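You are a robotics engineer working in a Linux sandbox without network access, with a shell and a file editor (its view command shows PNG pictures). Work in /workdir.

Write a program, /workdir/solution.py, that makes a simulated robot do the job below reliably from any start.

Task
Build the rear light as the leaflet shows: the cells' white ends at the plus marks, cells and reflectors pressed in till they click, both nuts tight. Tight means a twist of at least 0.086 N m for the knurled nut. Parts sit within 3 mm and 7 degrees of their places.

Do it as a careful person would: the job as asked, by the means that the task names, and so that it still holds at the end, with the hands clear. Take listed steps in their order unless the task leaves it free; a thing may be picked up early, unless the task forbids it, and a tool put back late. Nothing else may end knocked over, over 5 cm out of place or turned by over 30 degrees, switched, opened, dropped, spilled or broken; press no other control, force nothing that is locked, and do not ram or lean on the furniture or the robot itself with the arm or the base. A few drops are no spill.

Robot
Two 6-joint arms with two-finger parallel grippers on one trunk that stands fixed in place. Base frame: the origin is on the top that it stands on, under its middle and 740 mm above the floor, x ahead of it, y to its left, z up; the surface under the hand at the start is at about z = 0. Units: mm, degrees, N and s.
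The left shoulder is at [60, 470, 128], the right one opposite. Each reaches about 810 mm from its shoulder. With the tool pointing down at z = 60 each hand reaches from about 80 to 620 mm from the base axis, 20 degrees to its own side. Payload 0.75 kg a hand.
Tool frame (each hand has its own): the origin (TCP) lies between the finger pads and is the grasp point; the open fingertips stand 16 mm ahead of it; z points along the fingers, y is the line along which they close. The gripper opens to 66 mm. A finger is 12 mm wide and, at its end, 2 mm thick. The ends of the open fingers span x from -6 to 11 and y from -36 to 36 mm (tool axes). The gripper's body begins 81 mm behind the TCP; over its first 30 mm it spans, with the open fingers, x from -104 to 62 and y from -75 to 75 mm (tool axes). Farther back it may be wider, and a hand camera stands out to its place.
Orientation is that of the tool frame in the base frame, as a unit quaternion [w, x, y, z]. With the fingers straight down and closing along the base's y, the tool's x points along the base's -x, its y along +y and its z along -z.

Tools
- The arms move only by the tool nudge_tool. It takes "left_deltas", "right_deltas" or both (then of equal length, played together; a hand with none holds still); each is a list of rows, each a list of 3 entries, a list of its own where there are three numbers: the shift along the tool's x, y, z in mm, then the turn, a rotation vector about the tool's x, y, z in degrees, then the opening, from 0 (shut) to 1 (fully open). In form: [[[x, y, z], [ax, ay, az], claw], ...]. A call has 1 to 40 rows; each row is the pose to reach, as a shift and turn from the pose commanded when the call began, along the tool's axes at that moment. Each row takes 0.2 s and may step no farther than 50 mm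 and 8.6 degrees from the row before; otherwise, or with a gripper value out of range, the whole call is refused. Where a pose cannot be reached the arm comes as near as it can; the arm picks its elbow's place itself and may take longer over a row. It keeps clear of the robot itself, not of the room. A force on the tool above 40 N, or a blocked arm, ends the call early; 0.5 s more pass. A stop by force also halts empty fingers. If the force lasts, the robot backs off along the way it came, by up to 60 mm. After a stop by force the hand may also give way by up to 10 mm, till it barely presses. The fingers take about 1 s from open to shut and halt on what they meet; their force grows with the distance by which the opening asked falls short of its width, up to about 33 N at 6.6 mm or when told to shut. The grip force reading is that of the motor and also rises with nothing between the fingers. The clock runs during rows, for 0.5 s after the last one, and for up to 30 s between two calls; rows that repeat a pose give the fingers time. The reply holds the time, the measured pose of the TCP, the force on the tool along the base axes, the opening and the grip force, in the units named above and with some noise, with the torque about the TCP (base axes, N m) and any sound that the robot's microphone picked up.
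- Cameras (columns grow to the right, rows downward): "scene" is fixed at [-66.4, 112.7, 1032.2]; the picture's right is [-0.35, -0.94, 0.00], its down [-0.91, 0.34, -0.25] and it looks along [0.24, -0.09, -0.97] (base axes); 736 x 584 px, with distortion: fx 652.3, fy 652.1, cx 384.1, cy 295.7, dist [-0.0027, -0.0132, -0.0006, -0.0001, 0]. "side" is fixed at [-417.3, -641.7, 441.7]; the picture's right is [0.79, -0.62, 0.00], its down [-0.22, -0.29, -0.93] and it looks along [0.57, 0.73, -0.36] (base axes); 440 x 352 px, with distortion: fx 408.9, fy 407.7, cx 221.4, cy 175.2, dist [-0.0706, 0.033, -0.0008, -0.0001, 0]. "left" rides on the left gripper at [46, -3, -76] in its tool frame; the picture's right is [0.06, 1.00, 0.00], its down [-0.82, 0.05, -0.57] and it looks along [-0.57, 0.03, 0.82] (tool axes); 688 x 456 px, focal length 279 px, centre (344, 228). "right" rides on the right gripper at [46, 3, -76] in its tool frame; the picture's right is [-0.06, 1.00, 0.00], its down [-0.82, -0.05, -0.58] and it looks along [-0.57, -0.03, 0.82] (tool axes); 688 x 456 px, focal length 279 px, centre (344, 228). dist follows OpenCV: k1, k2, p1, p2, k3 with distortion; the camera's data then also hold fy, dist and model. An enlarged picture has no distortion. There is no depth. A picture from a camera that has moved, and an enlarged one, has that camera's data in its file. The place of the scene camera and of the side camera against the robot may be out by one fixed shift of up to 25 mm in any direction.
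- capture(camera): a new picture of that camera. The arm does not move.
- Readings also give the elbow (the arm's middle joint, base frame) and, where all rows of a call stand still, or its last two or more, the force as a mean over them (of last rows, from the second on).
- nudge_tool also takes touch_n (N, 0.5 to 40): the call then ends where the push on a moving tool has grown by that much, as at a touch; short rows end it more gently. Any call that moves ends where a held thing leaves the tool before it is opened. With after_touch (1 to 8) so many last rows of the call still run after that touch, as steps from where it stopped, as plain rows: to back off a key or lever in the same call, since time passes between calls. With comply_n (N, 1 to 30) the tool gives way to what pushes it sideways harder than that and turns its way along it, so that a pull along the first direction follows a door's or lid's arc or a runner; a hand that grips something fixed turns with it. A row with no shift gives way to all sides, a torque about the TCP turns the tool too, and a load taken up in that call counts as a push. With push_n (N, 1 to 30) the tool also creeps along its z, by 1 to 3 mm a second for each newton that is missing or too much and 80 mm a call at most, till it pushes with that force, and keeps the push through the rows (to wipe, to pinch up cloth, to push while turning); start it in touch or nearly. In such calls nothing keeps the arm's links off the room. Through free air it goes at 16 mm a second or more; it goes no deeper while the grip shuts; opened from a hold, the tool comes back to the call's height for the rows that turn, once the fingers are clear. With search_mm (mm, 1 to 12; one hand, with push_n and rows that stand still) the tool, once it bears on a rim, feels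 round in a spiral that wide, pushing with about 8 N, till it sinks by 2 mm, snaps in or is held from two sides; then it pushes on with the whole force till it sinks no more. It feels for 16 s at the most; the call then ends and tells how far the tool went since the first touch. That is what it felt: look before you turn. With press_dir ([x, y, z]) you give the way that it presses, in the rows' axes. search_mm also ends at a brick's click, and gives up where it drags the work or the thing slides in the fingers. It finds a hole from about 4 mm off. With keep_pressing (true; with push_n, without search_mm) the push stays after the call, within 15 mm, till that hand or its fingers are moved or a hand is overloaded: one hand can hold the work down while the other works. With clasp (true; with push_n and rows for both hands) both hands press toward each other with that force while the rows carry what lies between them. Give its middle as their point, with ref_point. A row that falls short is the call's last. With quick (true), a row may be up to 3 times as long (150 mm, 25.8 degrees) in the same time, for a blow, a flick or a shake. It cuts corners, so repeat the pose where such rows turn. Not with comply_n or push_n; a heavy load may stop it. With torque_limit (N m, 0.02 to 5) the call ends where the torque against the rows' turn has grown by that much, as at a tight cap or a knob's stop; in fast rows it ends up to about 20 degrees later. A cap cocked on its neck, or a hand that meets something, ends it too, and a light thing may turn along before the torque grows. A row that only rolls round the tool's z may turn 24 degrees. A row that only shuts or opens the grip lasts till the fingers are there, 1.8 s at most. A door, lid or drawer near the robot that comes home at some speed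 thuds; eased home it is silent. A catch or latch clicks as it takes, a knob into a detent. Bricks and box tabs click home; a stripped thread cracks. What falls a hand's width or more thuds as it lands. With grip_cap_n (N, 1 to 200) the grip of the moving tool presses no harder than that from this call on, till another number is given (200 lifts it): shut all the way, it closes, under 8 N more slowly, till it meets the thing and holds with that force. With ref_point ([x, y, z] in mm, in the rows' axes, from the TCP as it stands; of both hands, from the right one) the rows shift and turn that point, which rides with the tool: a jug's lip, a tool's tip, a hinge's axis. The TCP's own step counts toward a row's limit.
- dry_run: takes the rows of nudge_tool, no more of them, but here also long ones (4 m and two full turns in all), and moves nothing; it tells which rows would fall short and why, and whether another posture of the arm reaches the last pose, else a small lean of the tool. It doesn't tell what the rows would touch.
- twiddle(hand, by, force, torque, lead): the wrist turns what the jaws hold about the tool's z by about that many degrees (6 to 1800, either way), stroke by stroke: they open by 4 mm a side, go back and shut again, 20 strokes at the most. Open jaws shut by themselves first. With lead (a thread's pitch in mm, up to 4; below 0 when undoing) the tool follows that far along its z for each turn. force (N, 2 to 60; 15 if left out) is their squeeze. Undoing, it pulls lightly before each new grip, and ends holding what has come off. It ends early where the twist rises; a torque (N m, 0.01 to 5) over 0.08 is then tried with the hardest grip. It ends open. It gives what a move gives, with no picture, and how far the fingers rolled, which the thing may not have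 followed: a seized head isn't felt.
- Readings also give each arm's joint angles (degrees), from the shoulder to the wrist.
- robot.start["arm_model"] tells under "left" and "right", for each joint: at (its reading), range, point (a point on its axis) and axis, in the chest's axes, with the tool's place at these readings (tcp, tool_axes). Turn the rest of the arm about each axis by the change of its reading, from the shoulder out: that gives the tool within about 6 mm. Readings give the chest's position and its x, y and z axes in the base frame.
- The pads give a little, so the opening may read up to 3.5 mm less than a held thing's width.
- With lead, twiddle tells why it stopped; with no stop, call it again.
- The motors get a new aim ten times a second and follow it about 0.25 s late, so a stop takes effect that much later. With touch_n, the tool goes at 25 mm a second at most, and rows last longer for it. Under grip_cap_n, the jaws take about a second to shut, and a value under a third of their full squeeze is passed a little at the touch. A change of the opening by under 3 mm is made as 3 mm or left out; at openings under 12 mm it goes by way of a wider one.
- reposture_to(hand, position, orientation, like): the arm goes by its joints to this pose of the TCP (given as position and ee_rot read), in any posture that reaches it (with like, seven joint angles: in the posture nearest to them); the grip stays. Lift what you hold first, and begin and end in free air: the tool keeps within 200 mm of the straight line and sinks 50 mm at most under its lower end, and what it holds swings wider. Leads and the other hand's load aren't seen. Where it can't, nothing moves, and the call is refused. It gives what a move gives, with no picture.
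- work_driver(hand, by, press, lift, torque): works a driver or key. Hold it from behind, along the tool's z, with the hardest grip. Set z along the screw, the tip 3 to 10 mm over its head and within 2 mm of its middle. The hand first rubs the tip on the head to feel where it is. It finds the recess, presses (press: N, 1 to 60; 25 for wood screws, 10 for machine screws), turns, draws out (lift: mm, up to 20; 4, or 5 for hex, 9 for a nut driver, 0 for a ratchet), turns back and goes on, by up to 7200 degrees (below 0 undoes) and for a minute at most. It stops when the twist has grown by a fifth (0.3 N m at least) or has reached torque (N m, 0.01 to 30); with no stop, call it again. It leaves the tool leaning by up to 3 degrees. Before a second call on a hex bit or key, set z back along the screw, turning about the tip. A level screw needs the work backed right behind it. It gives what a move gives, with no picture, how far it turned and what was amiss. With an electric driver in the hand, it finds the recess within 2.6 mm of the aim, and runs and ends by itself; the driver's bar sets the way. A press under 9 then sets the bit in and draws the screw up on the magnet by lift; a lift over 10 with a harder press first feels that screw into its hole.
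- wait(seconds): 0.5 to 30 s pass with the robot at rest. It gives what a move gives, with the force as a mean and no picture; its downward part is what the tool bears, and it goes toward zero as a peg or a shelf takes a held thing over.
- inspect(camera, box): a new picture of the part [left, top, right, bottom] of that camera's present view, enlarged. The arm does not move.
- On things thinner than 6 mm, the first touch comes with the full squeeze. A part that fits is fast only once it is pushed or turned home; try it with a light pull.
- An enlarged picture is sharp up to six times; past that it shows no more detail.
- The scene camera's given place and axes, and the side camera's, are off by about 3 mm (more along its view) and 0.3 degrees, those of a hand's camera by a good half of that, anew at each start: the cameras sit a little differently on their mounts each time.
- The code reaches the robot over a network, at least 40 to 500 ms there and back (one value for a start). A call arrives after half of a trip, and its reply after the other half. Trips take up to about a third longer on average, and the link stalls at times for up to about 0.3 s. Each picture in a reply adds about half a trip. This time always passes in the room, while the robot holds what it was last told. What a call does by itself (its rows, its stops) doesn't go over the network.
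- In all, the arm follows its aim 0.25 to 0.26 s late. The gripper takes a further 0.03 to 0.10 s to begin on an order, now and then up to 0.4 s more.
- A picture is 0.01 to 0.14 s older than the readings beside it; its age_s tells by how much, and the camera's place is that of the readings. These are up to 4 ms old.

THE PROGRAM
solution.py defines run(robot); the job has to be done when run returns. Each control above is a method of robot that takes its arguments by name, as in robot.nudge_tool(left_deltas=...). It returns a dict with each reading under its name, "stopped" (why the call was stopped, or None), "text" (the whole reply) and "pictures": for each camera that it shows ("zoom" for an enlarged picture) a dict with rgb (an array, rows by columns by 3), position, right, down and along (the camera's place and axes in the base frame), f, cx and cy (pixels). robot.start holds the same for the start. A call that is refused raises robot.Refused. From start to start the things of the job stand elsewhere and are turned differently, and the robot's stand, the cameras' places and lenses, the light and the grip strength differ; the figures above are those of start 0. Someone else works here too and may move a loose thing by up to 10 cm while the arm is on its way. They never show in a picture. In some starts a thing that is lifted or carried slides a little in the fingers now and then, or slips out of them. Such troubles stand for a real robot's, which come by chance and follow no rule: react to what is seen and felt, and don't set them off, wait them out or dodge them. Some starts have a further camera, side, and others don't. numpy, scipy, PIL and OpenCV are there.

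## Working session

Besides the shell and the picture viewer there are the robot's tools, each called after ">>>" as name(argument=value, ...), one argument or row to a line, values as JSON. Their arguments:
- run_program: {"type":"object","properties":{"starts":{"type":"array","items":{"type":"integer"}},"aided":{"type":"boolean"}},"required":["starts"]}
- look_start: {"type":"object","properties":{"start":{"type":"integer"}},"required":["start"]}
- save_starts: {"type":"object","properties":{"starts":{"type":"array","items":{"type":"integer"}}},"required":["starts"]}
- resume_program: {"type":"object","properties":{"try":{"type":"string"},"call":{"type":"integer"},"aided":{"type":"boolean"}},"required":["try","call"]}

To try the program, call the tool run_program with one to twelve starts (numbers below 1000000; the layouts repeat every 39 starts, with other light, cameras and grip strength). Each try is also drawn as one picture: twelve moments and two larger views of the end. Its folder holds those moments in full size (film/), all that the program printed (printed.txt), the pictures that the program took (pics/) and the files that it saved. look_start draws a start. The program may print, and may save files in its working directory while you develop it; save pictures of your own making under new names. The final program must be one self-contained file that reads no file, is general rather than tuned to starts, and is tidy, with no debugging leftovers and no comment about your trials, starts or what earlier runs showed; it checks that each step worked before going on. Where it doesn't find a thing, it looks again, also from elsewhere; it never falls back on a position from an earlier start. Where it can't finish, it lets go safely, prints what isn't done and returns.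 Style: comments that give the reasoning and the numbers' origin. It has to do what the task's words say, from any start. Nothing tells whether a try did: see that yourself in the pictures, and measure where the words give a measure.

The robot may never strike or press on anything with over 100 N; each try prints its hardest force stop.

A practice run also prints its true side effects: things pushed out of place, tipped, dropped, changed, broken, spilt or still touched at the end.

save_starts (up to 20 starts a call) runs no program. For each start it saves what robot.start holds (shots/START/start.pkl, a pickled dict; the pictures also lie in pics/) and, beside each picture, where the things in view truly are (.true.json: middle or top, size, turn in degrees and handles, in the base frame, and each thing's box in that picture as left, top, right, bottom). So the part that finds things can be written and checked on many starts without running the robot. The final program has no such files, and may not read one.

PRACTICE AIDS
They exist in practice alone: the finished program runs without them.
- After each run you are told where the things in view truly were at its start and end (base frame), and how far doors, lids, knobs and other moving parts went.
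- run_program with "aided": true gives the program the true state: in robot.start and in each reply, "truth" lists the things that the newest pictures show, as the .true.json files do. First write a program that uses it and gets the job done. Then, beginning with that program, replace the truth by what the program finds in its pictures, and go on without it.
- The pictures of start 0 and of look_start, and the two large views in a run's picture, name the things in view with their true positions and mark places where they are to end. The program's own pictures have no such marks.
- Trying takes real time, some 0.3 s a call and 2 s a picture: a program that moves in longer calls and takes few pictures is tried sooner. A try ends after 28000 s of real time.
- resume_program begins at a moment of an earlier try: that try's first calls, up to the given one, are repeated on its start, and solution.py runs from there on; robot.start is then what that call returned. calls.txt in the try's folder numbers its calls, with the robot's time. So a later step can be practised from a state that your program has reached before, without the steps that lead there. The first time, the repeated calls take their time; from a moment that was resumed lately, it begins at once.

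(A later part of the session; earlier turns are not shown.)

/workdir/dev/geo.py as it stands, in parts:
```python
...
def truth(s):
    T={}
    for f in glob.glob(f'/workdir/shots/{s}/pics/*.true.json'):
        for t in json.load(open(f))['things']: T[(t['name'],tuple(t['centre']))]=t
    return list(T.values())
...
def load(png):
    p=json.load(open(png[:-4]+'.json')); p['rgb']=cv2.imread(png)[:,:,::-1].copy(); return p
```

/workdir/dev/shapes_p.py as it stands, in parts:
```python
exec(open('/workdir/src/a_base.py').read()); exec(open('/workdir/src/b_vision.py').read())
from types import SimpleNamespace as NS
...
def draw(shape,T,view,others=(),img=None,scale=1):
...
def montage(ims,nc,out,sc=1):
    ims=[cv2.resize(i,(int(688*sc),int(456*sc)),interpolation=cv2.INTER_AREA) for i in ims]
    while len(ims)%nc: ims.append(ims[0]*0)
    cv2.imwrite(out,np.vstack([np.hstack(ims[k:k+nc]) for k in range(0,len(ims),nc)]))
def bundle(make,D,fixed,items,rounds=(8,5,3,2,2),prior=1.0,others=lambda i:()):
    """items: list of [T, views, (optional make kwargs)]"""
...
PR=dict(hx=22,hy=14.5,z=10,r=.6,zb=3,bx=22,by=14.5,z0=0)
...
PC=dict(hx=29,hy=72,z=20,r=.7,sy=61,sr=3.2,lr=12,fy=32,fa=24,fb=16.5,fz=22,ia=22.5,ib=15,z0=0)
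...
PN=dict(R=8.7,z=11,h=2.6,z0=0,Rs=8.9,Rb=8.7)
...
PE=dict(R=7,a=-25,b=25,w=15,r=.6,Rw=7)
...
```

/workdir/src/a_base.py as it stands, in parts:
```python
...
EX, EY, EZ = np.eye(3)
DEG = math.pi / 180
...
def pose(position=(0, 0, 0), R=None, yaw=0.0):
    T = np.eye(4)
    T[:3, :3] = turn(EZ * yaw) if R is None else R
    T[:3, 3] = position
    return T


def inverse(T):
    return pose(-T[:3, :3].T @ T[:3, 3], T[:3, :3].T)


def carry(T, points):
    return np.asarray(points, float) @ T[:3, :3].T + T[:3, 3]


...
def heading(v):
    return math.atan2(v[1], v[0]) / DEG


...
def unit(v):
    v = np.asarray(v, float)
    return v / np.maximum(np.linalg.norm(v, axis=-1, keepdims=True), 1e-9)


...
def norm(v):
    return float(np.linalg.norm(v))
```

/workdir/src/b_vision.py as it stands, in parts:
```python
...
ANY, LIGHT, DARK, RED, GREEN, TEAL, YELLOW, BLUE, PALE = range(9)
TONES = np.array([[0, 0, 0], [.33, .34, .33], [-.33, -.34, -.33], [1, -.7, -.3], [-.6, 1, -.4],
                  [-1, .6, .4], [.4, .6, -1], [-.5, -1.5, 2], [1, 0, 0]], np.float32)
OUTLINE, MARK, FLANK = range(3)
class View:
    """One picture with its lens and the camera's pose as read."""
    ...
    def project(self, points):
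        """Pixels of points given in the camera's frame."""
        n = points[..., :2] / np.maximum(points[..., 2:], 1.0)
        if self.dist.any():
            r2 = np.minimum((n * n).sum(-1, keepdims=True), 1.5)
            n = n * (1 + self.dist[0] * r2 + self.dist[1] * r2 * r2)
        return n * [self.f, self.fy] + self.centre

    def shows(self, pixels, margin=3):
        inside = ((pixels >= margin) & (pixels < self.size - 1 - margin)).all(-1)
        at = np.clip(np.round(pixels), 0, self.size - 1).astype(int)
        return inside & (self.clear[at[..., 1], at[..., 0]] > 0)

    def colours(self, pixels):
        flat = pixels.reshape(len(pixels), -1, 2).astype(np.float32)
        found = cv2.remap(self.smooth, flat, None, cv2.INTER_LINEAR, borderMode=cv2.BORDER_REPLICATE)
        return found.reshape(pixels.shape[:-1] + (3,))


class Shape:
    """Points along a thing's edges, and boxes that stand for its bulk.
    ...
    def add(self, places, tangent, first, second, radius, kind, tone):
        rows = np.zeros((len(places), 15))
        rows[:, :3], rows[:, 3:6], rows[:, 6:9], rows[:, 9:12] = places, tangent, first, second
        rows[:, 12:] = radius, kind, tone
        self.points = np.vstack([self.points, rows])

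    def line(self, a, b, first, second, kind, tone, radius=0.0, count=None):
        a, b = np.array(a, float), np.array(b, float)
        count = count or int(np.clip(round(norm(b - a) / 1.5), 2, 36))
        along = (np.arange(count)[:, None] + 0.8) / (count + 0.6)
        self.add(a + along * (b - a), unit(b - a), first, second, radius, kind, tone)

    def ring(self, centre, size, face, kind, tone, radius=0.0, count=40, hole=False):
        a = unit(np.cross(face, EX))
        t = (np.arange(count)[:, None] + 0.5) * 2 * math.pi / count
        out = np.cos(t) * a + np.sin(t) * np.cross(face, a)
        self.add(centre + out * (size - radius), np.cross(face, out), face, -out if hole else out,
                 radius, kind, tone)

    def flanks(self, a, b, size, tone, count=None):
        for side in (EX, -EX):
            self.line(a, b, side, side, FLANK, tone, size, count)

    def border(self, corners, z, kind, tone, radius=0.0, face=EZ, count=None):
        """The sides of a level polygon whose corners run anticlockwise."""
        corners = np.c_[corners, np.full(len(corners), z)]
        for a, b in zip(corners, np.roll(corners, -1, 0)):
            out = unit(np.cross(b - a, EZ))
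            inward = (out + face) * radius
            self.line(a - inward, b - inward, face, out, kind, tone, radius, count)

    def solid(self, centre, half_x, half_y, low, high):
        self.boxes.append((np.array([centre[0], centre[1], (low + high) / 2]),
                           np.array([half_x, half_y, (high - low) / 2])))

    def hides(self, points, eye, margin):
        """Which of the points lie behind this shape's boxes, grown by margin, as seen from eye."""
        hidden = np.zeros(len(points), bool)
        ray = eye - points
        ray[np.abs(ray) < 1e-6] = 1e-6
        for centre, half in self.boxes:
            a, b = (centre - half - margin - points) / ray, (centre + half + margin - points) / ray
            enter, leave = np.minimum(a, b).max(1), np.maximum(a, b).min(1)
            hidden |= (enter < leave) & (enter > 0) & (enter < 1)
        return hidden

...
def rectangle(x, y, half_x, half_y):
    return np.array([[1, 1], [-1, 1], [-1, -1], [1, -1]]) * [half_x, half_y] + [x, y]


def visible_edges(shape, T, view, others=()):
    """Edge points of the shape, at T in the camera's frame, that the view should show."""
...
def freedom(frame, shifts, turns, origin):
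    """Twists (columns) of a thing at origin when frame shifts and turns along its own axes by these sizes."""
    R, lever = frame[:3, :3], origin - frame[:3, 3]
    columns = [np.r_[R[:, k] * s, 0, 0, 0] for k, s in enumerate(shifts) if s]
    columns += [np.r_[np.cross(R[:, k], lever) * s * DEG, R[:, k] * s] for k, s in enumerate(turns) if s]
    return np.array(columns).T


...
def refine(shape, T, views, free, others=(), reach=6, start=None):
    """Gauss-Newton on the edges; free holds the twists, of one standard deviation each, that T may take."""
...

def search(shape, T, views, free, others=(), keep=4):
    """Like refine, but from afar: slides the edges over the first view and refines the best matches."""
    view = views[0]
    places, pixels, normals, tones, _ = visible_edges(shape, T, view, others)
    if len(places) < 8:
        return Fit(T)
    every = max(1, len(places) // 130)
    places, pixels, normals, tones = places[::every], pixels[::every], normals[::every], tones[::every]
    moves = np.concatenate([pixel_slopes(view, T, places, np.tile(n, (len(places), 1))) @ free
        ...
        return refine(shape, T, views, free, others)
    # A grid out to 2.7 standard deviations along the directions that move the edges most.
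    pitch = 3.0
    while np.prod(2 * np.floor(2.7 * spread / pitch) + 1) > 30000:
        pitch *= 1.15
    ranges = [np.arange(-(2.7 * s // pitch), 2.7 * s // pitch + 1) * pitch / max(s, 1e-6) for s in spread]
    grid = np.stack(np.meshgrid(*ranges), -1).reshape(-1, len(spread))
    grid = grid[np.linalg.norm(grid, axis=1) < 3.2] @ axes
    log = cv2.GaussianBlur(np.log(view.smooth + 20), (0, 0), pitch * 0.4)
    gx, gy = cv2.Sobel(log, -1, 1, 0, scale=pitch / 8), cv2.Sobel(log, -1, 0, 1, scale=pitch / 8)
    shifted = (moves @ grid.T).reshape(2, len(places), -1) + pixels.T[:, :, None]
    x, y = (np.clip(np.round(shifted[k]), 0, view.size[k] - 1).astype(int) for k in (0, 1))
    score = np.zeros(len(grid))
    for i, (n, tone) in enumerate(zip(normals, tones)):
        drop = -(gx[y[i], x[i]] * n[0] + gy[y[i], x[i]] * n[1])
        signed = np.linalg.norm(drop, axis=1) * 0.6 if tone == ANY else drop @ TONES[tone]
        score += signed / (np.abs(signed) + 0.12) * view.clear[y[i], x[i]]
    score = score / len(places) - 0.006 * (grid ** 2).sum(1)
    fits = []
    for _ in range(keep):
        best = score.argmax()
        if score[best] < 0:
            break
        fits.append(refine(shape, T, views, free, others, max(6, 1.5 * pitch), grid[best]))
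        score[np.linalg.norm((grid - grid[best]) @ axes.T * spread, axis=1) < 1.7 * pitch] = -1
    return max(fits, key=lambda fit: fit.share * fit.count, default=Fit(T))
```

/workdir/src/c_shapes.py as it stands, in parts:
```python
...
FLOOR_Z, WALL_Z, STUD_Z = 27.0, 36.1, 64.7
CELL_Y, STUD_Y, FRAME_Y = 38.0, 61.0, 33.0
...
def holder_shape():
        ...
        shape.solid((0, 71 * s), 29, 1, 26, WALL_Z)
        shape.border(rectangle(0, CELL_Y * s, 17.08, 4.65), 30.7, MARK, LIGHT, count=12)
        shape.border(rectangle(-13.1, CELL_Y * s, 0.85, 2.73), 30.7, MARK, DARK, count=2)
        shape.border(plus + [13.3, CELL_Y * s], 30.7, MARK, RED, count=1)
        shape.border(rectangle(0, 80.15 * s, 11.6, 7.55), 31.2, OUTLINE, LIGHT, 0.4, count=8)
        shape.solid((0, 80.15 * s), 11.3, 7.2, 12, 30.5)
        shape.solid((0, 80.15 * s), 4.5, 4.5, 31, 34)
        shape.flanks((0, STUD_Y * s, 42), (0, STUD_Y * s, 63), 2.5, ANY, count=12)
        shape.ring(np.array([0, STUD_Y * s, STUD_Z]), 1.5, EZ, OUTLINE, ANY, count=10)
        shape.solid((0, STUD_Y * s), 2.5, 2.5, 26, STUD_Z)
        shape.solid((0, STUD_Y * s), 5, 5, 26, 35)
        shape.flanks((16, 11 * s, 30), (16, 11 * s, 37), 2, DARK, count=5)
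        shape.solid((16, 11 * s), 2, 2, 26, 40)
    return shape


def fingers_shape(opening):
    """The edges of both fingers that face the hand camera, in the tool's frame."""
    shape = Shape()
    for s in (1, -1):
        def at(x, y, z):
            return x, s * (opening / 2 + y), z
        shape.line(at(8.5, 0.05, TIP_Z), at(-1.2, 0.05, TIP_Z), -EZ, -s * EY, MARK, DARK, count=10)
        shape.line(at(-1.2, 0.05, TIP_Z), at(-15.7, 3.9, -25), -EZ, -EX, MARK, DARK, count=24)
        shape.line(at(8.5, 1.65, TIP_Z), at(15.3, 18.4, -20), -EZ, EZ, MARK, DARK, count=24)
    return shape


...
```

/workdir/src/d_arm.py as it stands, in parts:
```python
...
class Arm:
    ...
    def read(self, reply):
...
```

View /workdir/dev/a.png

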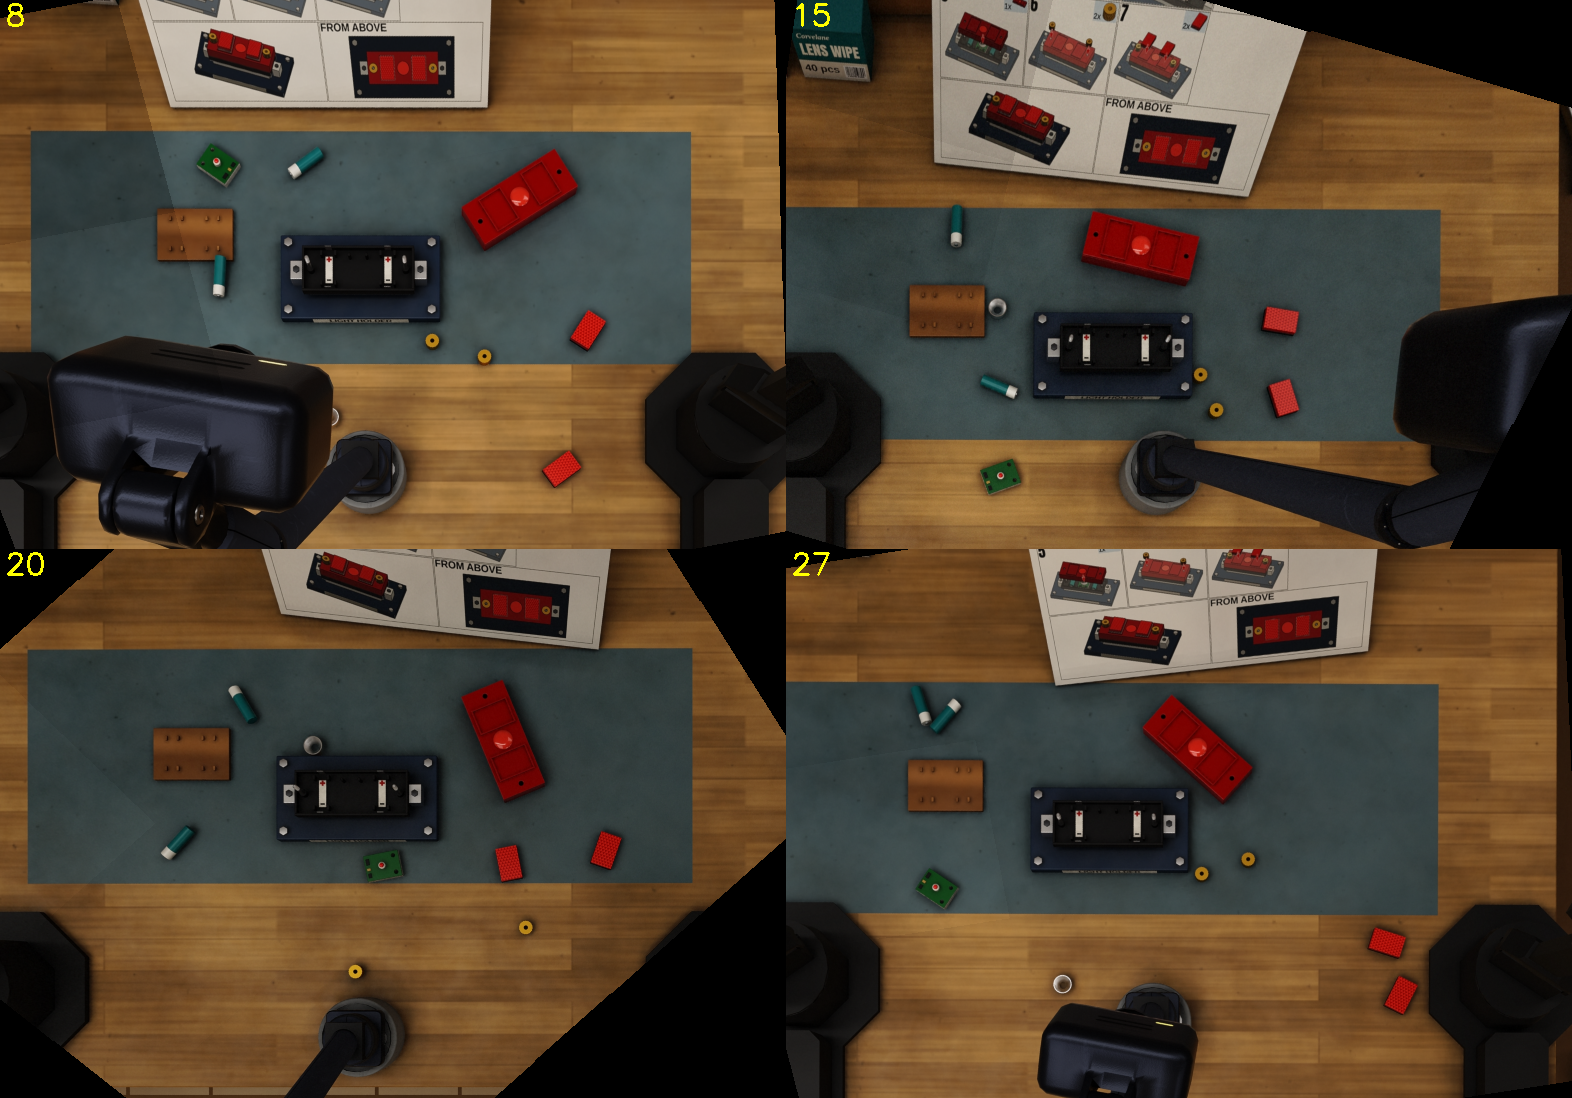

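```bash
cd /workdir/dev && cat > ba4.py <<'EOF'
from shapes_p import *; import geo,pickle,glob,time
np.set_printoptions(linewidth=200,suppress=True,precision=2)
def pair(n): return [View(geo.load(f'../runs/006_start5/pics/{n:03d}_zoom.png')),View(geo.load(glob.glob(f'../runs/006_start5/pics/{n-1:03d}_*.png')[0]))]
def sides(S,c,z,tone,count):
    for a,b in zip(c,np.roll(c,-1,0)):
        a,b=np.r_[a,z],np.r_[b,z]; S.line(a,b,unit(np.cross(b-a,EZ)),-EZ,MARK,tone,count=count)
PB=dict(hx=23,hy=17,z=8.7,r=.4,zg=7.2,gx=16,gy=11,gr=2.9,lr=4.5,lz=12.5,dr=2.8,c1x=-18.3,c1y=10,c1a=2.5,c1b=4,c2x=-18.3,c2y=-10,c2a=2.5,c2b=3.3,cz=9.7,z0=0)
def board(d):
    d=NS(**d);S=Shape(); c=rectangle(0,0,d.hx,d.hy)
    S.border(c,d.z,OUTLINE,GREEN,d.r,count=20); sides(S,c,d.zg,GREEN,20)
    S.border(c,d.z0,OUTLINE,ANY,.4,-EZ,count=10)
    for s in(1,-1): S.ring(np.array([d.gx,s*d.gy,d.z]),d.gr,EZ,MARK,GREEN,count=16,hole=True)
    S.ring(np.array([0,0,d.z]),d.lr,-EZ,OUTLINE,PALE,count=20)
    S.ring(np.array([0,0,d.lz]),d.lr,EZ,OUTLINE,PALE,count=20)
    S.border(rectangle(d.c1x,d.c1y,d.c1a,d.c1b),d.cz,OUTLINE,DARK,count=4);S.border(rectangle(d.c2x,d.c2y,d.c2a,d.c2b),d.cz,OUTLINE,DARK,count=4)
    return S
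PU=dict(R=12,z=10.7,ri=10.9,z0=0,rh=5)
def cup(d):
    d=NS(**d);S=Shape()
    S.ring(EZ*d.z,d.R,EZ,MARK,LIGHT,count=60);S.ring(EZ*d.z,d.ri,EZ,MARK,ANY,count=30,hole=True);S.ring(EZ*d.z0,d.R,-EZ,OUTLINE,ANY,count=20)
    return S
ims=[]
for name,make,D,fixed,P,ns,sc in (('board',board,PB,['hx','z0'],pose((61,-161,0),yaw=76),(72,78),7),('refl',reflector,PR,['hx','z0'],pose((290,-336,0),yaw=42),(49,),6),('cover',cover,PC,['hy','z0'],pose((371,-207,0),yaw=-9),(55,61),6),('nut',nut,PN,['z','z0'],pose((196,-211,0)),(66,),7),('cup',cup,PU,['R','z0'],pose((172,-18,0)),(40,),7),('cell',cell,PE,['a','b'],pose((381,-15,7),yaw=-70),(34,),8)):
    items=[]
    if name=='cover': D.update(fy=33,fa=24.4,fb=17.2,ia=23,ib=15.1,lr=12.5)
    if name=='cell': D.update(w=12.8)
    for n in ns+(None,):
        vs=pair(n) if n else [View(geo.load(f'../runs/004_start5/pics/{sc:03d}_zoom.png'))]
        T=inverse(vs[0].pose)@P; t=time.time()
        free=np.c_[freedom(T,(8,8,3),(2,2,4),T[:3,3])]
        f=search(make(D),T,vs[::-1],free); f=refine(make(D),f.pose,vs,free); print(name,n,f.share,f.count,round(time.time()-t,2)); items.append([f.pose,vs])
    D=bundle(make,D,fixed,items,(6,6,4,3,2,2,2))
    ims+=[draw(make(D),T,vs[0]) for T,vs in items[:len(ns)]]
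montage(ims,3,'a.png',.85)
EOF
python3 ba4.py | grep -v agree
```

```text
board 72 0.7661016949152543 226 0.16
board 78 0.6607142857142857 222 0.08
board None 0.9391891891891891 139 0.11
hy=16.95(0.05) z=8.29(0.32) r=0.32(0.28) zg=7.63(0.11) gx=15.74(0.12) gy=10.91(0.08) gr=2.54(0.05) lr=4.44(0.05) lz=12.48(0.34) dr=2.80(1.00) c1x=-18.30(0.14) c1y=9.93(0.20) c1a=2.22(0.15) c1b=5.41(0.21) c2x=-18.31(0.13) c2y=-9.78(0.15) c2a=2.21(0.14) c2b=2.70(0.16) cz=9.92(0.28)
refl 49 0.6640625 170 0.06
refl None 0.6111111111111112 66 0.06
hy=14.32(0.09) z=9.64(0.70) r=0.84(0.85) zb=3.58(0.59) bx=22.70(0.19) by=15.03(0.22)
cover 55 0.6716417910447762 270 0.35
cover 61 0.5485519591141397 322 0.14
cover None 0.7653061224489796 225 0.17
hx=28.77(0.08) z=19.10(0.26) r=-0.60(0.43) sy=61.30(0.16) sr=3.21(0.12) lr=12.50(0.07) fy=32.80(0.06) fa=24.38(0.08) fb=17.19(0.07) fz=19.63(0.35) ia=23.05(0.23) ib=15.12(0.09)
nut 66 0.6772727272727272 149 0.05
nut None 0.9363636363636364 103 0.05
R=8.83(0.09) h=2.84(0.03) Rs=9.02(0.08) Rb=8.78(0.13)
cup 40 0.6464646464646465 128 0.05
cup None 0.88 88 0.05
z=10.17(0.20) ri=10.90(0.06) rh=5.00(1.00)
cell 34 0.8382352941176471 171 0.05
cell None 0.9320388349514563 96 0.04
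R=7.03(0.08) w=12.75(0.15) r=1.05(0.43) Rw=7.22(0.07)
```

View /workdir/dev/a.png

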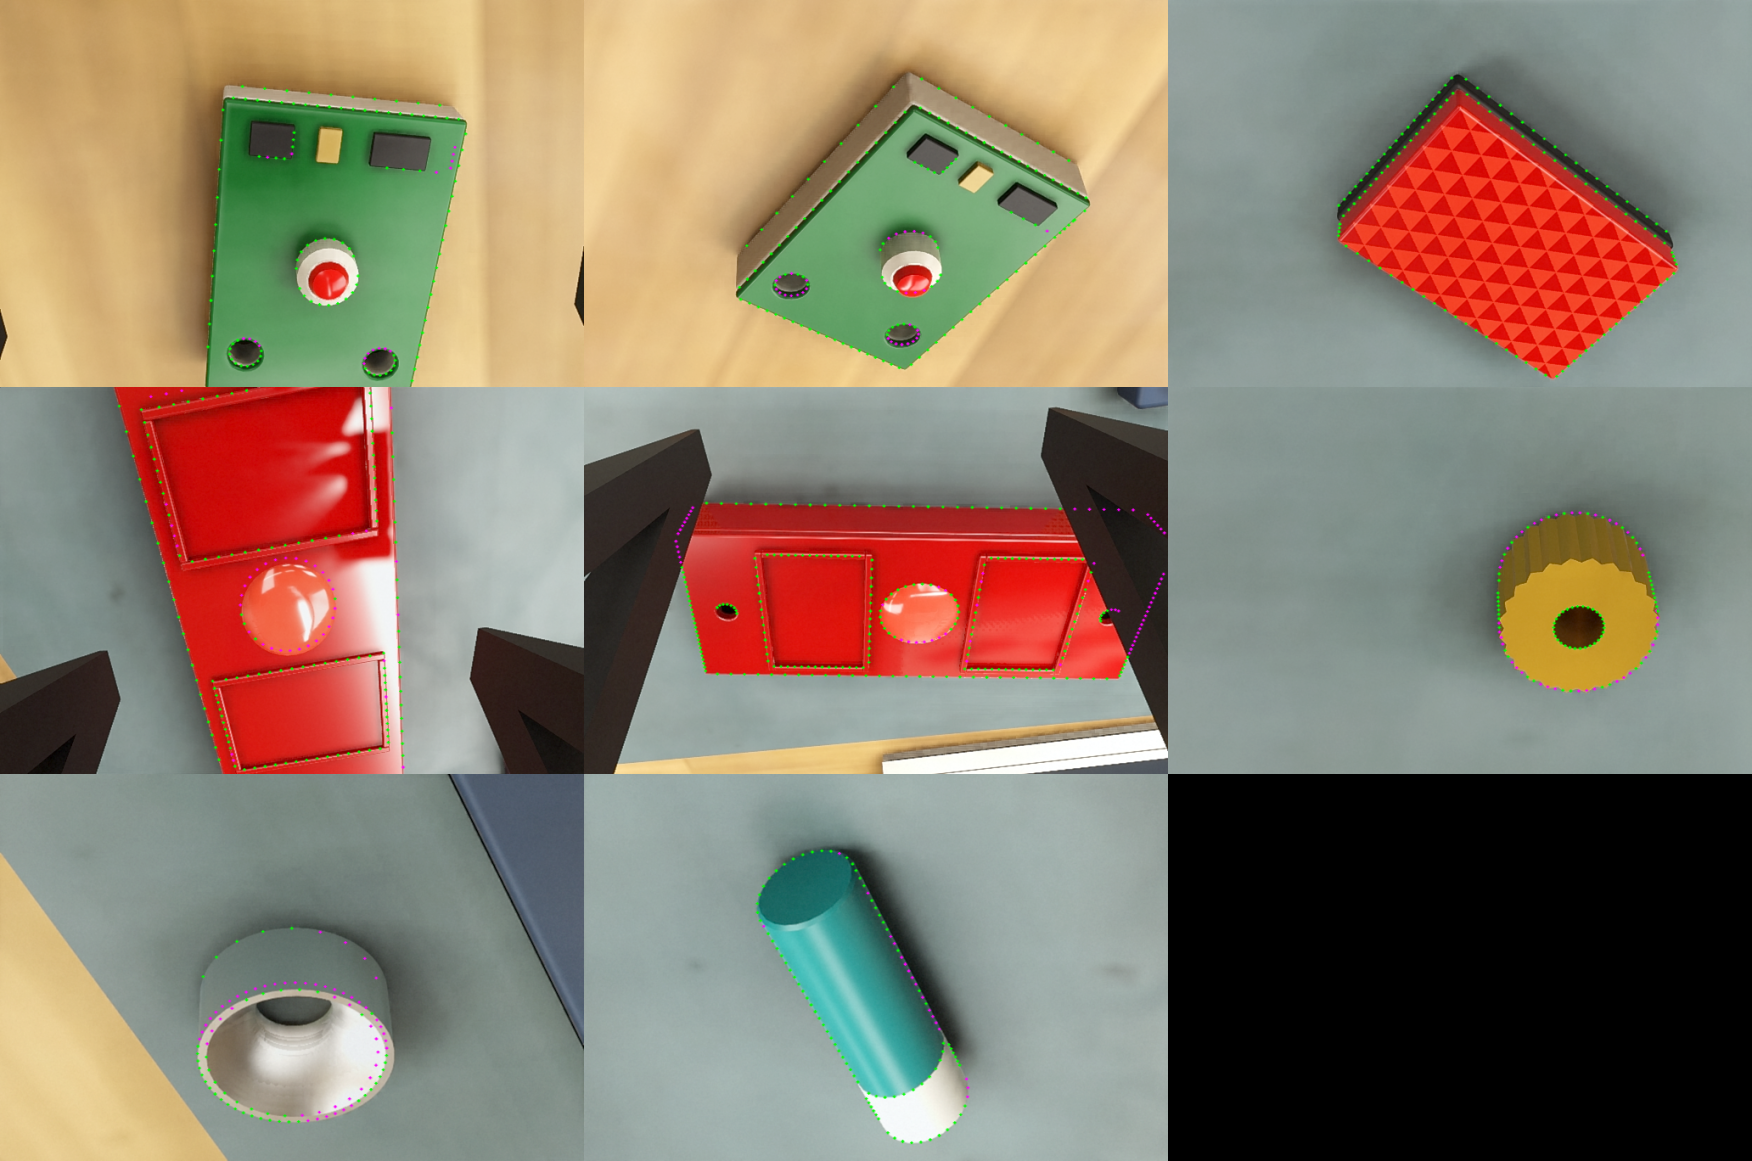

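```bash
cd /workdir && python3 - <<'EOF'
import re
s=open('src/b_vision.py').read()
s=s.replace("[-1, .6, .4], [.4, .6, -1], [-.5, -1.5, 2], [1, 0, 0]], np.float32)","[-1, .6, .4], [.4, .6, -1], [-.5, -1.5, 2], [.2, 0, .8]], np.float32)")
s=s.replace('''    def solid(self, centre''','''    def band(self, corners, z, tone, count):
        """The lower end of a colour on the sides of an upright prism."""
        corners = np.c_[corners, np.full(len(corners), z)]
        for a, b in zip(corners, np.roll(corners, -1, 0)):
            self.line(a, b, unit(np.cross(b - a, EZ)), -EZ, MARK, tone, count=count)

    def uprights(self, half_x, half_y, low, high, tone, radius, count):
        for x, y in rectangle(0, 0, half_x - radius, half_y - radius):
            self.line((x, y, low), (x, y, high), np.sign(x) * EX, np.sign(y) * EY, OUTLINE, tone, radius, count)

    def solid(self, centre''')
s=s.replace('''        a = unit(np.cross(face, EX))
''','''        a = unit(np.cross(face, EY))
''')
s=s.replace('''        self.add(centre + out * (size - radius), np.cross(face, out), face, -out if hole else out,
                 radius, kind, tone)
''','''        self.add(np.array(centre) + out * (size - radius) - face * radius, np.cross(face, out), face,
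                 -out if hole else out, radius, kind, tone)
''')
# crop the gradient picture in search
s=s.replace('''    log = cv2.GaussianBlur(np.log(view.smooth + 20), (0, 0), pitch * 0.4)
    gx, gy = cv2.Sobel(log, -1, 1, 0, scale=pitch / 8), cv2.Sobel(log, -1, 0, 1, scale=pitch / 8)
    shifted = (moves @ grid.T).reshape(2, len(places), -1) + pixels.T[:, :, None]
    x, y = (np.clip(np.round(shifted[k]), 0, view.size[k] - 1).astype(int) for k in (0, 1))
    score = np.zeros(len(grid))
    for i, (n, tone) in enumerate(zip(normals, tones)):
        drop = -(gx[y[i], x[i]] * n[0] + gy[y[i], x[i]] * n[1])
        signed = np.linalg.norm(drop, axis=1) * 0.6 if tone == ANY else drop @ TONES[tone]
        score += signed / (np.abs(signed) + 0.12) * view.clear[y[i], x[i]]
''','''    shifted = (moves @ grid.T).reshape(2, len(places), -1) + pixels.T[:, :, None]
    x, y = (np.clip(np.round(shifted[k]), 0, view.size[k] - 1).astype(int) for k in (0, 1))
    window = np.s_[y.min():y.max() + 1, x.min():x.max() + 1]
    (gx, gy), clear = gradients(view.smooth[window], pitch), view.clear[window]
    x, y, score = x - x.min(), y - y.min(), np.zeros(len(grid))
    for i, (n, tone) in enumerate(zip(normals, tones)):
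        score += likeness(gx[y[i], x[i]] * n[0] + gy[y[i], x[i]] * n[1], tone) * clear[y[i], x[i]]
''')
s=s.replace('''def search(shape, T''','''def gradients(rgb, width):
    """The fall of log colour over so many pixels, to the right and downward."""
    log = cv2.GaussianBlur(np.log(rgb + 20), (0, 0), width * 0.4)
    return cv2.Sobel(log, -1, 1, 0, scale=-width / 8), cv2.Sobel(log, -1, 0, 1, scale=-width / 8)


def likeness(drop, tone):
    """From -1 to 1: how much a fall of log colour is like an edge of this tone."""
    signed = np.linalg.norm(drop, axis=-1) * 0.6 if tone == ANY else drop @ TONES[tone]
    return signed / (np.abs(signed) + 0.12)


def search(shape, T''')
s+='''

def from_above(view, camera, centre, half, pitch):
    """A square of a level plane, as a camera at the same point would show it looking straight down."""
    count = 2 * math.ceil(half / pitch) + 1
    fine = math.ceil(pitch)
    steps = (np.arange(count * fine) - (count * fine - 1) / 2) * pitch / fine
    points = carry(inverse(camera), centre + steps[None, :, None] * EX - steps[:, None, None] * EY)
    pixels = view.project(points)
    rgb = cv2.resize(view.colours(pixels), (count, count), interpolation=cv2.INTER_AREA)
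    eye = camera[:3, 3] - centre
    flat = View(dict(rgb=rgb, f=eye[2] / pitch, cx=count // 2 + eye[0] / pitch, cy=count // 2 - eye[1] / pitch,
                     position=camera[:3, 3], right=EX, down=-EY, along=-EZ))
    shown = (view.shows(pixels) & (points[..., 2] > 20))[::fine, ::fine]
    return flat, cv2.erode(shown.astype(np.uint8), np.ones((3, 3)))


def likely_poses(shape, height, yaws, pitch, view, camera, middle, half):
    """Slides the shape, standing at this height, over a square of the table. Gives (score, pose) pairs."""
    size = np.linalg.norm(shape.points[:, :2], axis=1).max()
    centre = np.array([*middle, (shape.points[:, 2].max() + shape.points[:, 2].min()) / 2 + height])
    flat, shown = from_above(view, camera, centre, half + 1.2 * size + 20, pitch)
    if not shown.any():
        return []
    gx, gy = (g * shown[..., None] for g in gradients(flat.rgb, 2.0))
    n, maps, scores = math.ceil(half / pitch), {}, []
    for yaw in yaws:
        T = inverse(flat.pose) @ pose((*middle, height), yaw=yaw)
        _, pixels, normals, tones, _ = visible_edges(shape, T, flat)
        every = max(1, len(pixels) // 60)
        pixels = np.clip(np.round(pixels[::every]), n, len(shown) - n - 1).astype(int)
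        total = np.zeros((2 * n + 1, 2 * n + 1), np.float32)
        for (x, y), normal, tone in zip(pixels, normals[::every], tones[::every]):
            key = tone, round(heading(normal) / 22.5) % 16
            if key not in maps:
                maps[key] = likeness(gx * math.cos(key[1] * 22.5 * DEG) + gy * math.sin(key[1] * 22.5 * DEG), tone)
            total += maps[key][y - n:y + n + 1, x - n:x + n + 1]
        scores.append(total / max(len(pixels), 1))
    best, turned = np.max(scores, 0), np.argmax(scores, 0)
    peaks = (best == cv2.dilate(best, np.ones((7, 7)))) & (best > 0.15)
    return [(best[i, j], pose((middle[0] + (j - n) * pitch, middle[1] - (i - n) * pitch, height), yaw=yaws[turned[i, j]]))
            for i, j in zip(*np.nonzero(peaks))]
'''
open('src/b_vision.py','w').write(s)
s=open('src/c_shapes.py').read()
s=s.replace('''def fingers_shape(opening):''','''def tray_shape():
    shape = Shape()
    shape.border(rectangle(0, 0, 35, 50), 6, OUTLINE, RED, count=20)
    shape.band(rectangle(0, 0, 35, 50), 0, RED, 20)
    shape.solid((0, 0), 35, 50, 0, 6)
    for x in (20, -20):                      # the nubs that keep a cell from rolling
        for y in (-30, -14, 14, 30):
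            shape.solid((x, y), 3, 1.5, 6, 10)
    return shape


def leaflet_shape():
    """The lower part of the leaflet's card. Its frame lies in the middle of the foot, x away from the robot."""
    shape = Shape()
    slope = np.array([math.sin(35 * DEG), 0, math.cos(35 * DEG)])
    face = np.cross(slope, EY)
    shape.line((0, -210, 2), (0, 210, 2), face, -slope, MARK, PALE, count=36)
    for s in (1, -1):
        shape.line((0, 210 * s, 2), slope * 90 + (0, 210 * s, 2), face, s * EY, MARK, PALE, count=12)
    for z in range(0, 270, 15):
        shape.solid((0.7 * z / 2 + 100, 0), 100 - 0.7 * z / 2, 210, z, z + 15)
    return shape


def board_shape():
    shape = Shape()
    outline = rectangle(0, 0, 23, 17)
    shape.border(outline, 8.6, OUTLINE, GREEN, 0.35, count=20)
    shape.band(outline, 7.6, GREEN, 20)
    shape.border(outline, 0, OUTLINE, ANY, 0.4, -EZ, count=8)
    for s in (1, -1):
        shape.ring((16, 11 * s, 8.6), 2.9, EZ, OUTLINE, ANY, count=16, hole=True)
        shape.ring((16, 11 * s, 7.6), 2.6, EZ, MARK, GREEN, count=12, hole=True)
    shape.ring((0, 0, 8.6), 4.45, -EZ, OUTLINE, PALE, count=20)
    shape.ring((0, 0, 12.6), 4.45, EZ, OUTLINE, PALE, count=20)
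    shape.border(rectangle(-18.3, 9.2, 2.5, 4), 9.9, OUTLINE, DARK, count=4)
    shape.border(rectangle(-18.3, -10, 2.5, 3), 9.9, OUTLINE, DARK, count=4)
    shape.solid((0, 0), 23, 17, 0, 7.5)
    shape.solid((0, 0), 3.2, 3.2, 7.5, 14)
    return shape


def cup_shape():
    """The cup mirrors the table in its sides, so hardly more than its rim shows."""
    shape = Shape()
    shape.ring((0, 0, 10.5), 12, EZ, MARK, PALE, count=64)
    shape.ring((0, 0, 0), 12, -EZ, OUTLINE, ANY, count=16)
    shape.round_solid((0, 0), 12, 0, 10.5)
    return shape


def cell_shape():
    """The white end lies toward x."""
    shape = Shape()
    shape.flanks(-24 * EX, 12 * EX, 7, TEAL, 24)
    shape.flanks(13.5 * EX, 24 * EX, 7.15, PALE, 8)
    shape.ring(-25 * EX, 7, -EX, OUTLINE, TEAL, 0.8, 30)
    shape.ring(25 * EX, 7.15, EX, OUTLINE, PALE, 0.8, 30)
    t = (np.arange(30)[:, None] + 0.5) * 12 * DEG
    out = np.cos(t) * EY + np.sin(t) * EZ
    shape.add(12.75 * EX + 7.1 * out, np.cross(EX, out), out, EX, 0, MARK, TEAL)
    for a in (20, 45, 70):
        shape.solid((0, 0), 25, 7 * math.cos(a * DEG), -7 * math.sin(a * DEG), 7 * math.sin(a * DEG))
    return shape


def cover_shape():
    shape = Shape()
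    outline = rectangle(0, 0, 29, 72)
    shape.border(outline, 19.3, OUTLINE, RED, 0.4, count=30)
    shape.border(outline, 0, OUTLINE, RED, 0.3, -EZ, count=30)
    shape.uprights(29, 72, 1, 19, RED, 0.4, 8)
    shape.ring((0, 0, 19.3), 12.5, EZ, MARK, ANY, count=24)
    for s in (1, -1):
        shape.ring((0, STUD_Y * s, 19.3), 3.2, EZ, OUTLINE, ANY, count=20, hole=True)
        shape.border(rectangle(0, FRAME_Y * s, 24.4, 17.2), 20, OUTLINE, ANY, count=8)
        shape.border(rectangle(0, FRAME_Y * s, 23, 15.1)[::-1], 20, OUTLINE, ANY, count=8)
    shape.solid((0, 0), 29, 72, 0, 19.3)
    return shape


def nut_shape():
    shape = Shape()
    shape.ring((0, 0, 11), 8.8, EZ, OUTLINE, YELLOW, count=48)
    shape.ring((0, 0, 0), 8.8, -EZ, OUTLINE, YELLOW, count=40)
    shape.flanks(0.5 * EZ, 10.5 * EZ, 9.0, YELLOW, 10)
    shape.ring((0, 0, 11), 2.85, EZ, MARK, LIGHT, count=30, hole=True)
    shape.round_solid((0, 0), 9, 0, 11)
    return shape


def reflector_shape():
    shape = Shape()
    outline = rectangle(0, 0, 22, 14.4)
    shape.border(outline, 9.7, OUTLINE, RED, 0.8, count=20)
    shape.band(outline, 3.5, RED, 20)
    shape.border(rectangle(0, 0, 22.5, 14.9), 0, OUTLINE, DARK, 0.5, -EZ, count=12)
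    shape.uprights(22, 14.4, 4, 9, RED, 0.6, 4)
    shape.solid((0, 0), 22, 14.4, 0, 9.7)
    return shape


def fingers_shape(opening):''')
s=s.replace("shape.ring(np.array([0, STUD_Y * s, STUD_Z]), 1.5","shape.ring((0, STUD_Y * s, STUD_Z), 1.5")
open('src/c_shapes.py','w').write(s)
s=open('src/b_vision.py').read()
s=s.replace('''    def hides(self''','''    def round_solid(self, centre, size, low, high):
        for a in (20, 45, 70):
            self.solid(centre, size * math.cos(a * DEG), size * math.sin(a * DEG), low, high)

    def hides(self''')
open('src/b_vision.py','w').write(s)
EOF
cat > src/e_scene.py <<'EOF'


# ----------------------------------------------------------------------------------------
# Finding the things on the table.
# ----------------------------------------------------------------------------------------
class Kind:
    """A sort of thing. It looks the same after a turn by period (0: after any turn)."""

    def __init__(self, name, shape, period, count=1, rest=0.0):
        self.name, self.shape, self.period, self.count, self.rest = name, shape, period, count, rest
        self.size = np.linalg.norm(shape.points[:, :2], axis=1).max()
        self.pitch = float(np.clip(self.size / 16, 1, 4))        # mm a pixel, for sliding it over the table
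        steps = max(1, round(period * DEG * self.size / (2.5 * self.pitch)))
        self.yaws = np.arange(steps) * period / steps


HOLDER = Kind("holder", holder_shape(), 360)
TRAY = Kind("tray", tray_shape(), 180)
LEAFLET = Kind("leaflet", leaflet_shape(), 360)
BOARD = Kind("diode board", board_shape(), 360)
CUP = Kind("mirror cup", cup_shape(), 0)
CELL = Kind("cell", cell_shape(), 360, 2, rest=7.0)
COVER = Kind("cover", cover_shape(), 180)
NUT = Kind("knurled nut", nut_shape(), 0, 2)
REFLECTOR = Kind("reflector", reflector_shape(), 180, 2)
LEAFLET.yaws = np.arange(-40, 41, 2)                             # it faces the robot
TABLE = np.array([[-70, -550], [630, 490]])                      # what the hands reach of the top


def stitched(whole, tiles):
    """One sharp view out of enlarged parts of a picture, each brought to the whole's brightness."""
    f = float(np.median([tile.f for tile in tiles]))
    corners = np.array([(np.array([[0, 0], tile.size]) - tile.centre) * f / tile.f for tile in tiles])
    centre = -corners[:, 0].min(0)
    size = tuple(np.ceil(corners[:, 1].max(0) + centre).astype(int))
    rgb, clear = np.zeros((*size[::-1], 3), np.uint8), np.zeros(size[::-1], np.uint8)
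    for tile in tiles:
        grid = np.stack(np.meshgrid(*(np.arange(4, n, 8.0) for n in tile.size)), -1)
        rays = np.dstack([(grid - tile.centre) / tile.f, np.ones(grid.shape[:2])]) * 100
        gain = whole.colours(whole.project(rays)).mean((0, 1)) / tile.colours(grid).mean((0, 1))
        warp = np.c_[np.eye(2) * f / tile.f, centre - tile.centre * f / tile.f]
        inside = cv2.warpAffine(np.pad(tile.clear[2:-2, 2:-2], 2), warp, size) > 0
        rgb[inside] = np.clip(cv2.warpAffine(tile.rgb, warp, size, flags=cv2.INTER_CUBIC)[inside] * gain, 0, 255)
        clear[inside] = 1
    right, down, along, position = whole.pose[:3].T
    view = View(dict(rgb=rgb, f=f, cx=centre[0], cy=centre[1], right=right, down=down, along=along, position=position))
    view.clear = clear
    return view


def scene_view(robot):
    """The table in the scene camera, enlarged piece by piece to about 0.6 mm a pixel."""
    whole = View(robot.capture(camera="scene")["pictures"]["scene"])
    x, y = np.meshgrid(*(np.arange(low, high + 1, 20) for low, high in TABLE.T))
    points = carry(inverse(whole.pose), np.c_[x.ravel(), y.ravel(), np.zeros(x.size)])
    pixels = whole.project(points)
    pixels = pixels[whole.shows(pixels, 0)]
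    size = np.round(whole.size / np.clip(np.median(points[:, 2]) / whole.f / 0.6, 2, 5))
    low, high = pixels.min(0), pixels.max(0)
    count = np.ceil((high - low - 8) / (size - 8)).astype(int)
    tiles = []
    for left in np.linspace(low[0], high[0] - size[0], count[0]):
        for top in np.linspace(low[1], high[1] - size[1], count[1]):
            corner = np.floor([left, top])
            if ((pixels > corner + 4) & (pixels < corner + size - 4)).all(1).sum() > 8:
                box = [int(v) for v in (*corner, *(corner + size))]
                tiles.append(View(robot.inspect(camera="scene", box=box)["pictures"]["zoom"]))
    return stitched(whole, tiles)


def resting_freedom(kind, T, shift, yaw, height, tilt):
    """The twists of a thing that lies at T (camera's frame). A cell may lean on the tray."""
    if kind is CELL:
        return freedom(T, (shift, shift, height + 2), (0, tilt + 6, yaw), T[:3, 3])
    return freedom(T, (shift, shift, height), (tilt, tilt, yaw if kind.period else 0), T[:3, 3])


def find(kind, view, camera, area=TABLE, height=1.0, skip=lambda T: False, tries=6):
    """The best matches of this kind in an area of the table, as (share of its edges seen, pose)."""
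    half = max(0.09 * camera[2, 3], 40)      # the slant of the view changes little over such a square
    counts = np.ceil((area[1] - area[0]) / (2 * half)).astype(int)
    likely = []
    for cell in np.ndindex(*counts):
        middle = area[0] + (np.array(cell) + 0.5) * (area[1] - area[0]) / counts
        likely += likely_poses(kind.shape, kind.rest, kind.yaws, kind.pitch, view, camera, middle, half)
    found, tried = [], []
    for score, T in sorted(likely, key=lambda pair: -pair[0]):
        if len(tried) == tries:
            break
        if skip(T) or any(norm(T[:2, 3] - other) < 0.4 * kind.size for other in tried):
            continue
        tried.append(T[:2, 3])
        seen = inverse(camera) @ T
        free = resting_freedom(kind, seen, 1.5 * kind.pitch, 4, height, 0.4)
        fit = search(kind.shape, seen, [view], free)
        found.append((fit.share, camera @ fit.pose, score, fit.count))
    return sorted(found, key=lambda pair: -pair[0])
EOF
cat > dev/sv1.py <<'EOF'
import glob,sys,geo,pickle,time
for f in sorted(glob.glob('/workdir/src/[a-e]*.py')): exec(open(f).read())
np.set_printoptions(linewidth=200,suppress=True,precision=1)
def scene(run):
    d=f'/workdir/runs/{run}/pics/'
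    return stitched(View(geo.load(sorted(glob.glob(d+'*scene.png'))[-1])),[View(geo.load(f)) for f in sorted(glob.glob(d+'*zoom.png'))])
NAMES={BOARD:'diode board',CUP:'mirror cup',CELL:'battery cell',COVER:'light cover',NUT:'knurled nut',REFLECTOR:'prism reflector',LEAFLET:'rear light leaflet'}
if __name__=='__main__':
  for s in sys.argv[1:]:
    t=time.time(); v=scene(f'013_start{s}'); cam=v.pose.copy()
    r=find(HOLDER,v,cam,height=15); print('==',s,v.size,'holder',[(round(a,2),round(float(c),2),T[:3,3]) for a,T,c,n in r[:3]],round(heading(r[0][1][:3,0]),1),round(time.time()-t,1))
    cam[2,3]-=r[0][1][2,3]; H=r[0][1]
    tr=geo.truth(int(s))
    for k in (TRAY,LEAFLET,COVER,BOARD,REFLECTOR,CELL,NUT,CUP):
        t=time.time(); r=find(k,v,cam); P=np.array([x['centre'] for x in tr if x['name']==NAMES.get(k)]).reshape(-1,3)
        out=[]
        for a,T,c,n in r[:k.count+2]:
            d=(T[:2,3]-P[:,:2]) if len(P) else np.array([T[:2,3]-H[:2,3]]); d=d[np.linalg.norm(d,axis=1).argmin()]
            out.append(f"{a:.2f}/{c:.2f}/{n} "+(f"d{d} z{T[2,3]:.1f}" if norm(d)<35 or k in(TRAY,LEAFLET) else f"XX{T[:2,3].round()}"))
        print(f'{k.name[:9]:9s} {time.time()-t:.1f}',' | '.join(out))
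EOF
cd dev && python3 sv1.py 0 8
```

```text
== 0 [1941 1563] holder [(np.float64(0.94), 0.6, array([258.4,  55.9,  30.9])), (np.float64(0.19), 0.38, array([526. , -30.7,  -1.7])), (np.float64(0.19), 0.3, array([519. ,  82.7,  -3.7]))] -0.0 6.3
tray      0.8 0.67/0.79/40 d[ 60.7 219. ] z0.0 | 0.63/0.86/38 d[131.6  47.5] z0.1 | 0.52/0.59/31 d[-161.5  273.4] z0.1
leaflet   2.1 0.80/0.86/48 d[-96.7   3.6] z0.0 | 0.57/0.42/34 d[-554.4   -1.5] z0.0 | 0.56/0.48/32 d[-80.7 178.5] z0.0
cover     1.2 0.79/0.76/192 d[-1.9 -4.4] z-1.2 | 0.26/0.47/64 XX[485.   9.] | 0.26/0.49/63 XX[508. 210.]
diode boa 1.4 0.92/0.70/121 d[-1.2 -4. ] z-0.0 | 0.38/0.31/50 XX[125. 145.] | 0.35/0.33/53 XX[436. 222.]
reflector 0.9 0.62/0.82/70 d[-0.6 -3.9] z-0.0 | 0.55/0.68/62 XX[558. 164.] | 0.48/0.81/44 d[-1.3 -3.1] z-0.1 | 0.45/0.57/50 XX[571. 203.]
cell      1.1 1.00/0.87/69 d[ 0.1 -2.9] z6.4 | 0.89/0.81/58 d[-2.5 -4.3] z6.4 | 0.59/0.60/24 XX[524. -56.] | 0.56/0.73/19 XX[536. 122.]
knurled n 0.4 0.96/0.85/75 d[-1.6 -3.2] z-0.2 | 0.95/0.81/78 d[-1.4 -4.1] z-0.1 | 0.51/0.46/46 XX[552. 150.] | 0.46/0.43/36 d[-12.8  -1.4] z0.0
mirror cu 0.5 0.96/0.82/69 d[-1.9 -4.1] z0.1 | 0.75/0.73/54 XX[380.  83.] | 0.43/0.54/31 XX[265. -28.]
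== 8 [1927 1357] holder [(np.float64(0.99), 0.6, array([264.8,  10.9,  18.8])), (np.float64(0.21), 0.37, array([542.1, -58.1,   1.5])), (np.float64(0.2), 0.34, array([266.4, -28.2,  15.7]))] 0.0 6.4
tray      0.9 0.75/0.69/45 d[249.7 -43.6] z0.4 | 0.63/0.65/38 d[249.8 -70.6] z0.3 | 0.54/0.79/43 d[ 57.9 219.5] z-0.1
leaflet   2.1 0.80/0.87/48 d[-90.4   0.8] z0.0 | 0.45/0.46/25 d[ 4.  -2.5] z0.1 | 0.42/0.44/25 d[-545.9 -193. ] z0.0
cover     1.2 0.82/0.76/200 d[4.2 1.5] z-1.6 | 0.36/0.49/87 d[-9.3 21.9] z-0.2 | 0.29/0.45/70 XX[275.  12.]
diode boa 1.3 0.96/0.73/162 d[4.4 0.8] z-0.2 | 0.36/0.33/60 XX[435. 226.] | 0.29/0.34/48 d[-12.5  11. ] z-0.0
reflector 0.9 0.78/0.81/72 d[3.6 0.8] z-0.0 | 0.70/0.77/64 d[3.3 1.3] z0.1 | 0.43/0.60/40 XX[546. -12.] | 0.39/0.62/44 XX[559. 149.]
cell      1.1 0.92/0.81/91 d[5.3 1.5] z7.0 | 0.81/0.81/42 d[4.3 1.2] z6.4 | 0.73/0.68/30 XX[397. 114.] | 0.45/0.64/15 XX[429. 187.]
knurled n 0.3 0.93/0.85/86 d[4.4 1.3] z-0.1 | 0.90/0.84/82 d[3.7 0.4] z-0.1 | 0.48/0.49/43 XX[555. 133.] | 0.43/0.39/33 XX[412. 178.]
mirror cu 0.5 0.75/0.69/53 XX[ 372. -199.] | 0.46/0.47/33 XX[ 13. 248.] | 0.43/0.62/31 XX[274. -65.]
```

```bash
cd /workdir/dev && cat > t4.py <<'EOF'
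from sv1 import *
ims=[]
for s in (8,15,20,27):
    v=scene(f'013_start{s}'); cam=v.pose.copy(); r=find(HOLDER,v,cam,area=np.array([[120,-80],[360,120]]),height=15,tries=1); H=r[0][1]; cam[2,3]-=H[2,3]
    c=np.r_[H[:2,3]+[55,220],6]; flat,_=from_above(v,cam,c,70,.3); im=flat.rgb[:,:,::-1].clip(0,255).astype(np.uint8).copy(); im=(255*(im/255)**.7).astype(np.uint8)
    n=im.shape[0]//2
    for k in range(-60,61,10): cv2.line(im,(int(n+k/.3),0),(int(n+k/.3),12 if k else 30),(0,255,255)); cv2.line(im,(0,int(n+k/.3)),(12 if k else 30,int(n+k/.3)),(0,255,255))
    ims.append(im)
cv2.imwrite('a.png',np.hstack(ims))
EOF
python3 t4.py
```

```text
(no output)
```

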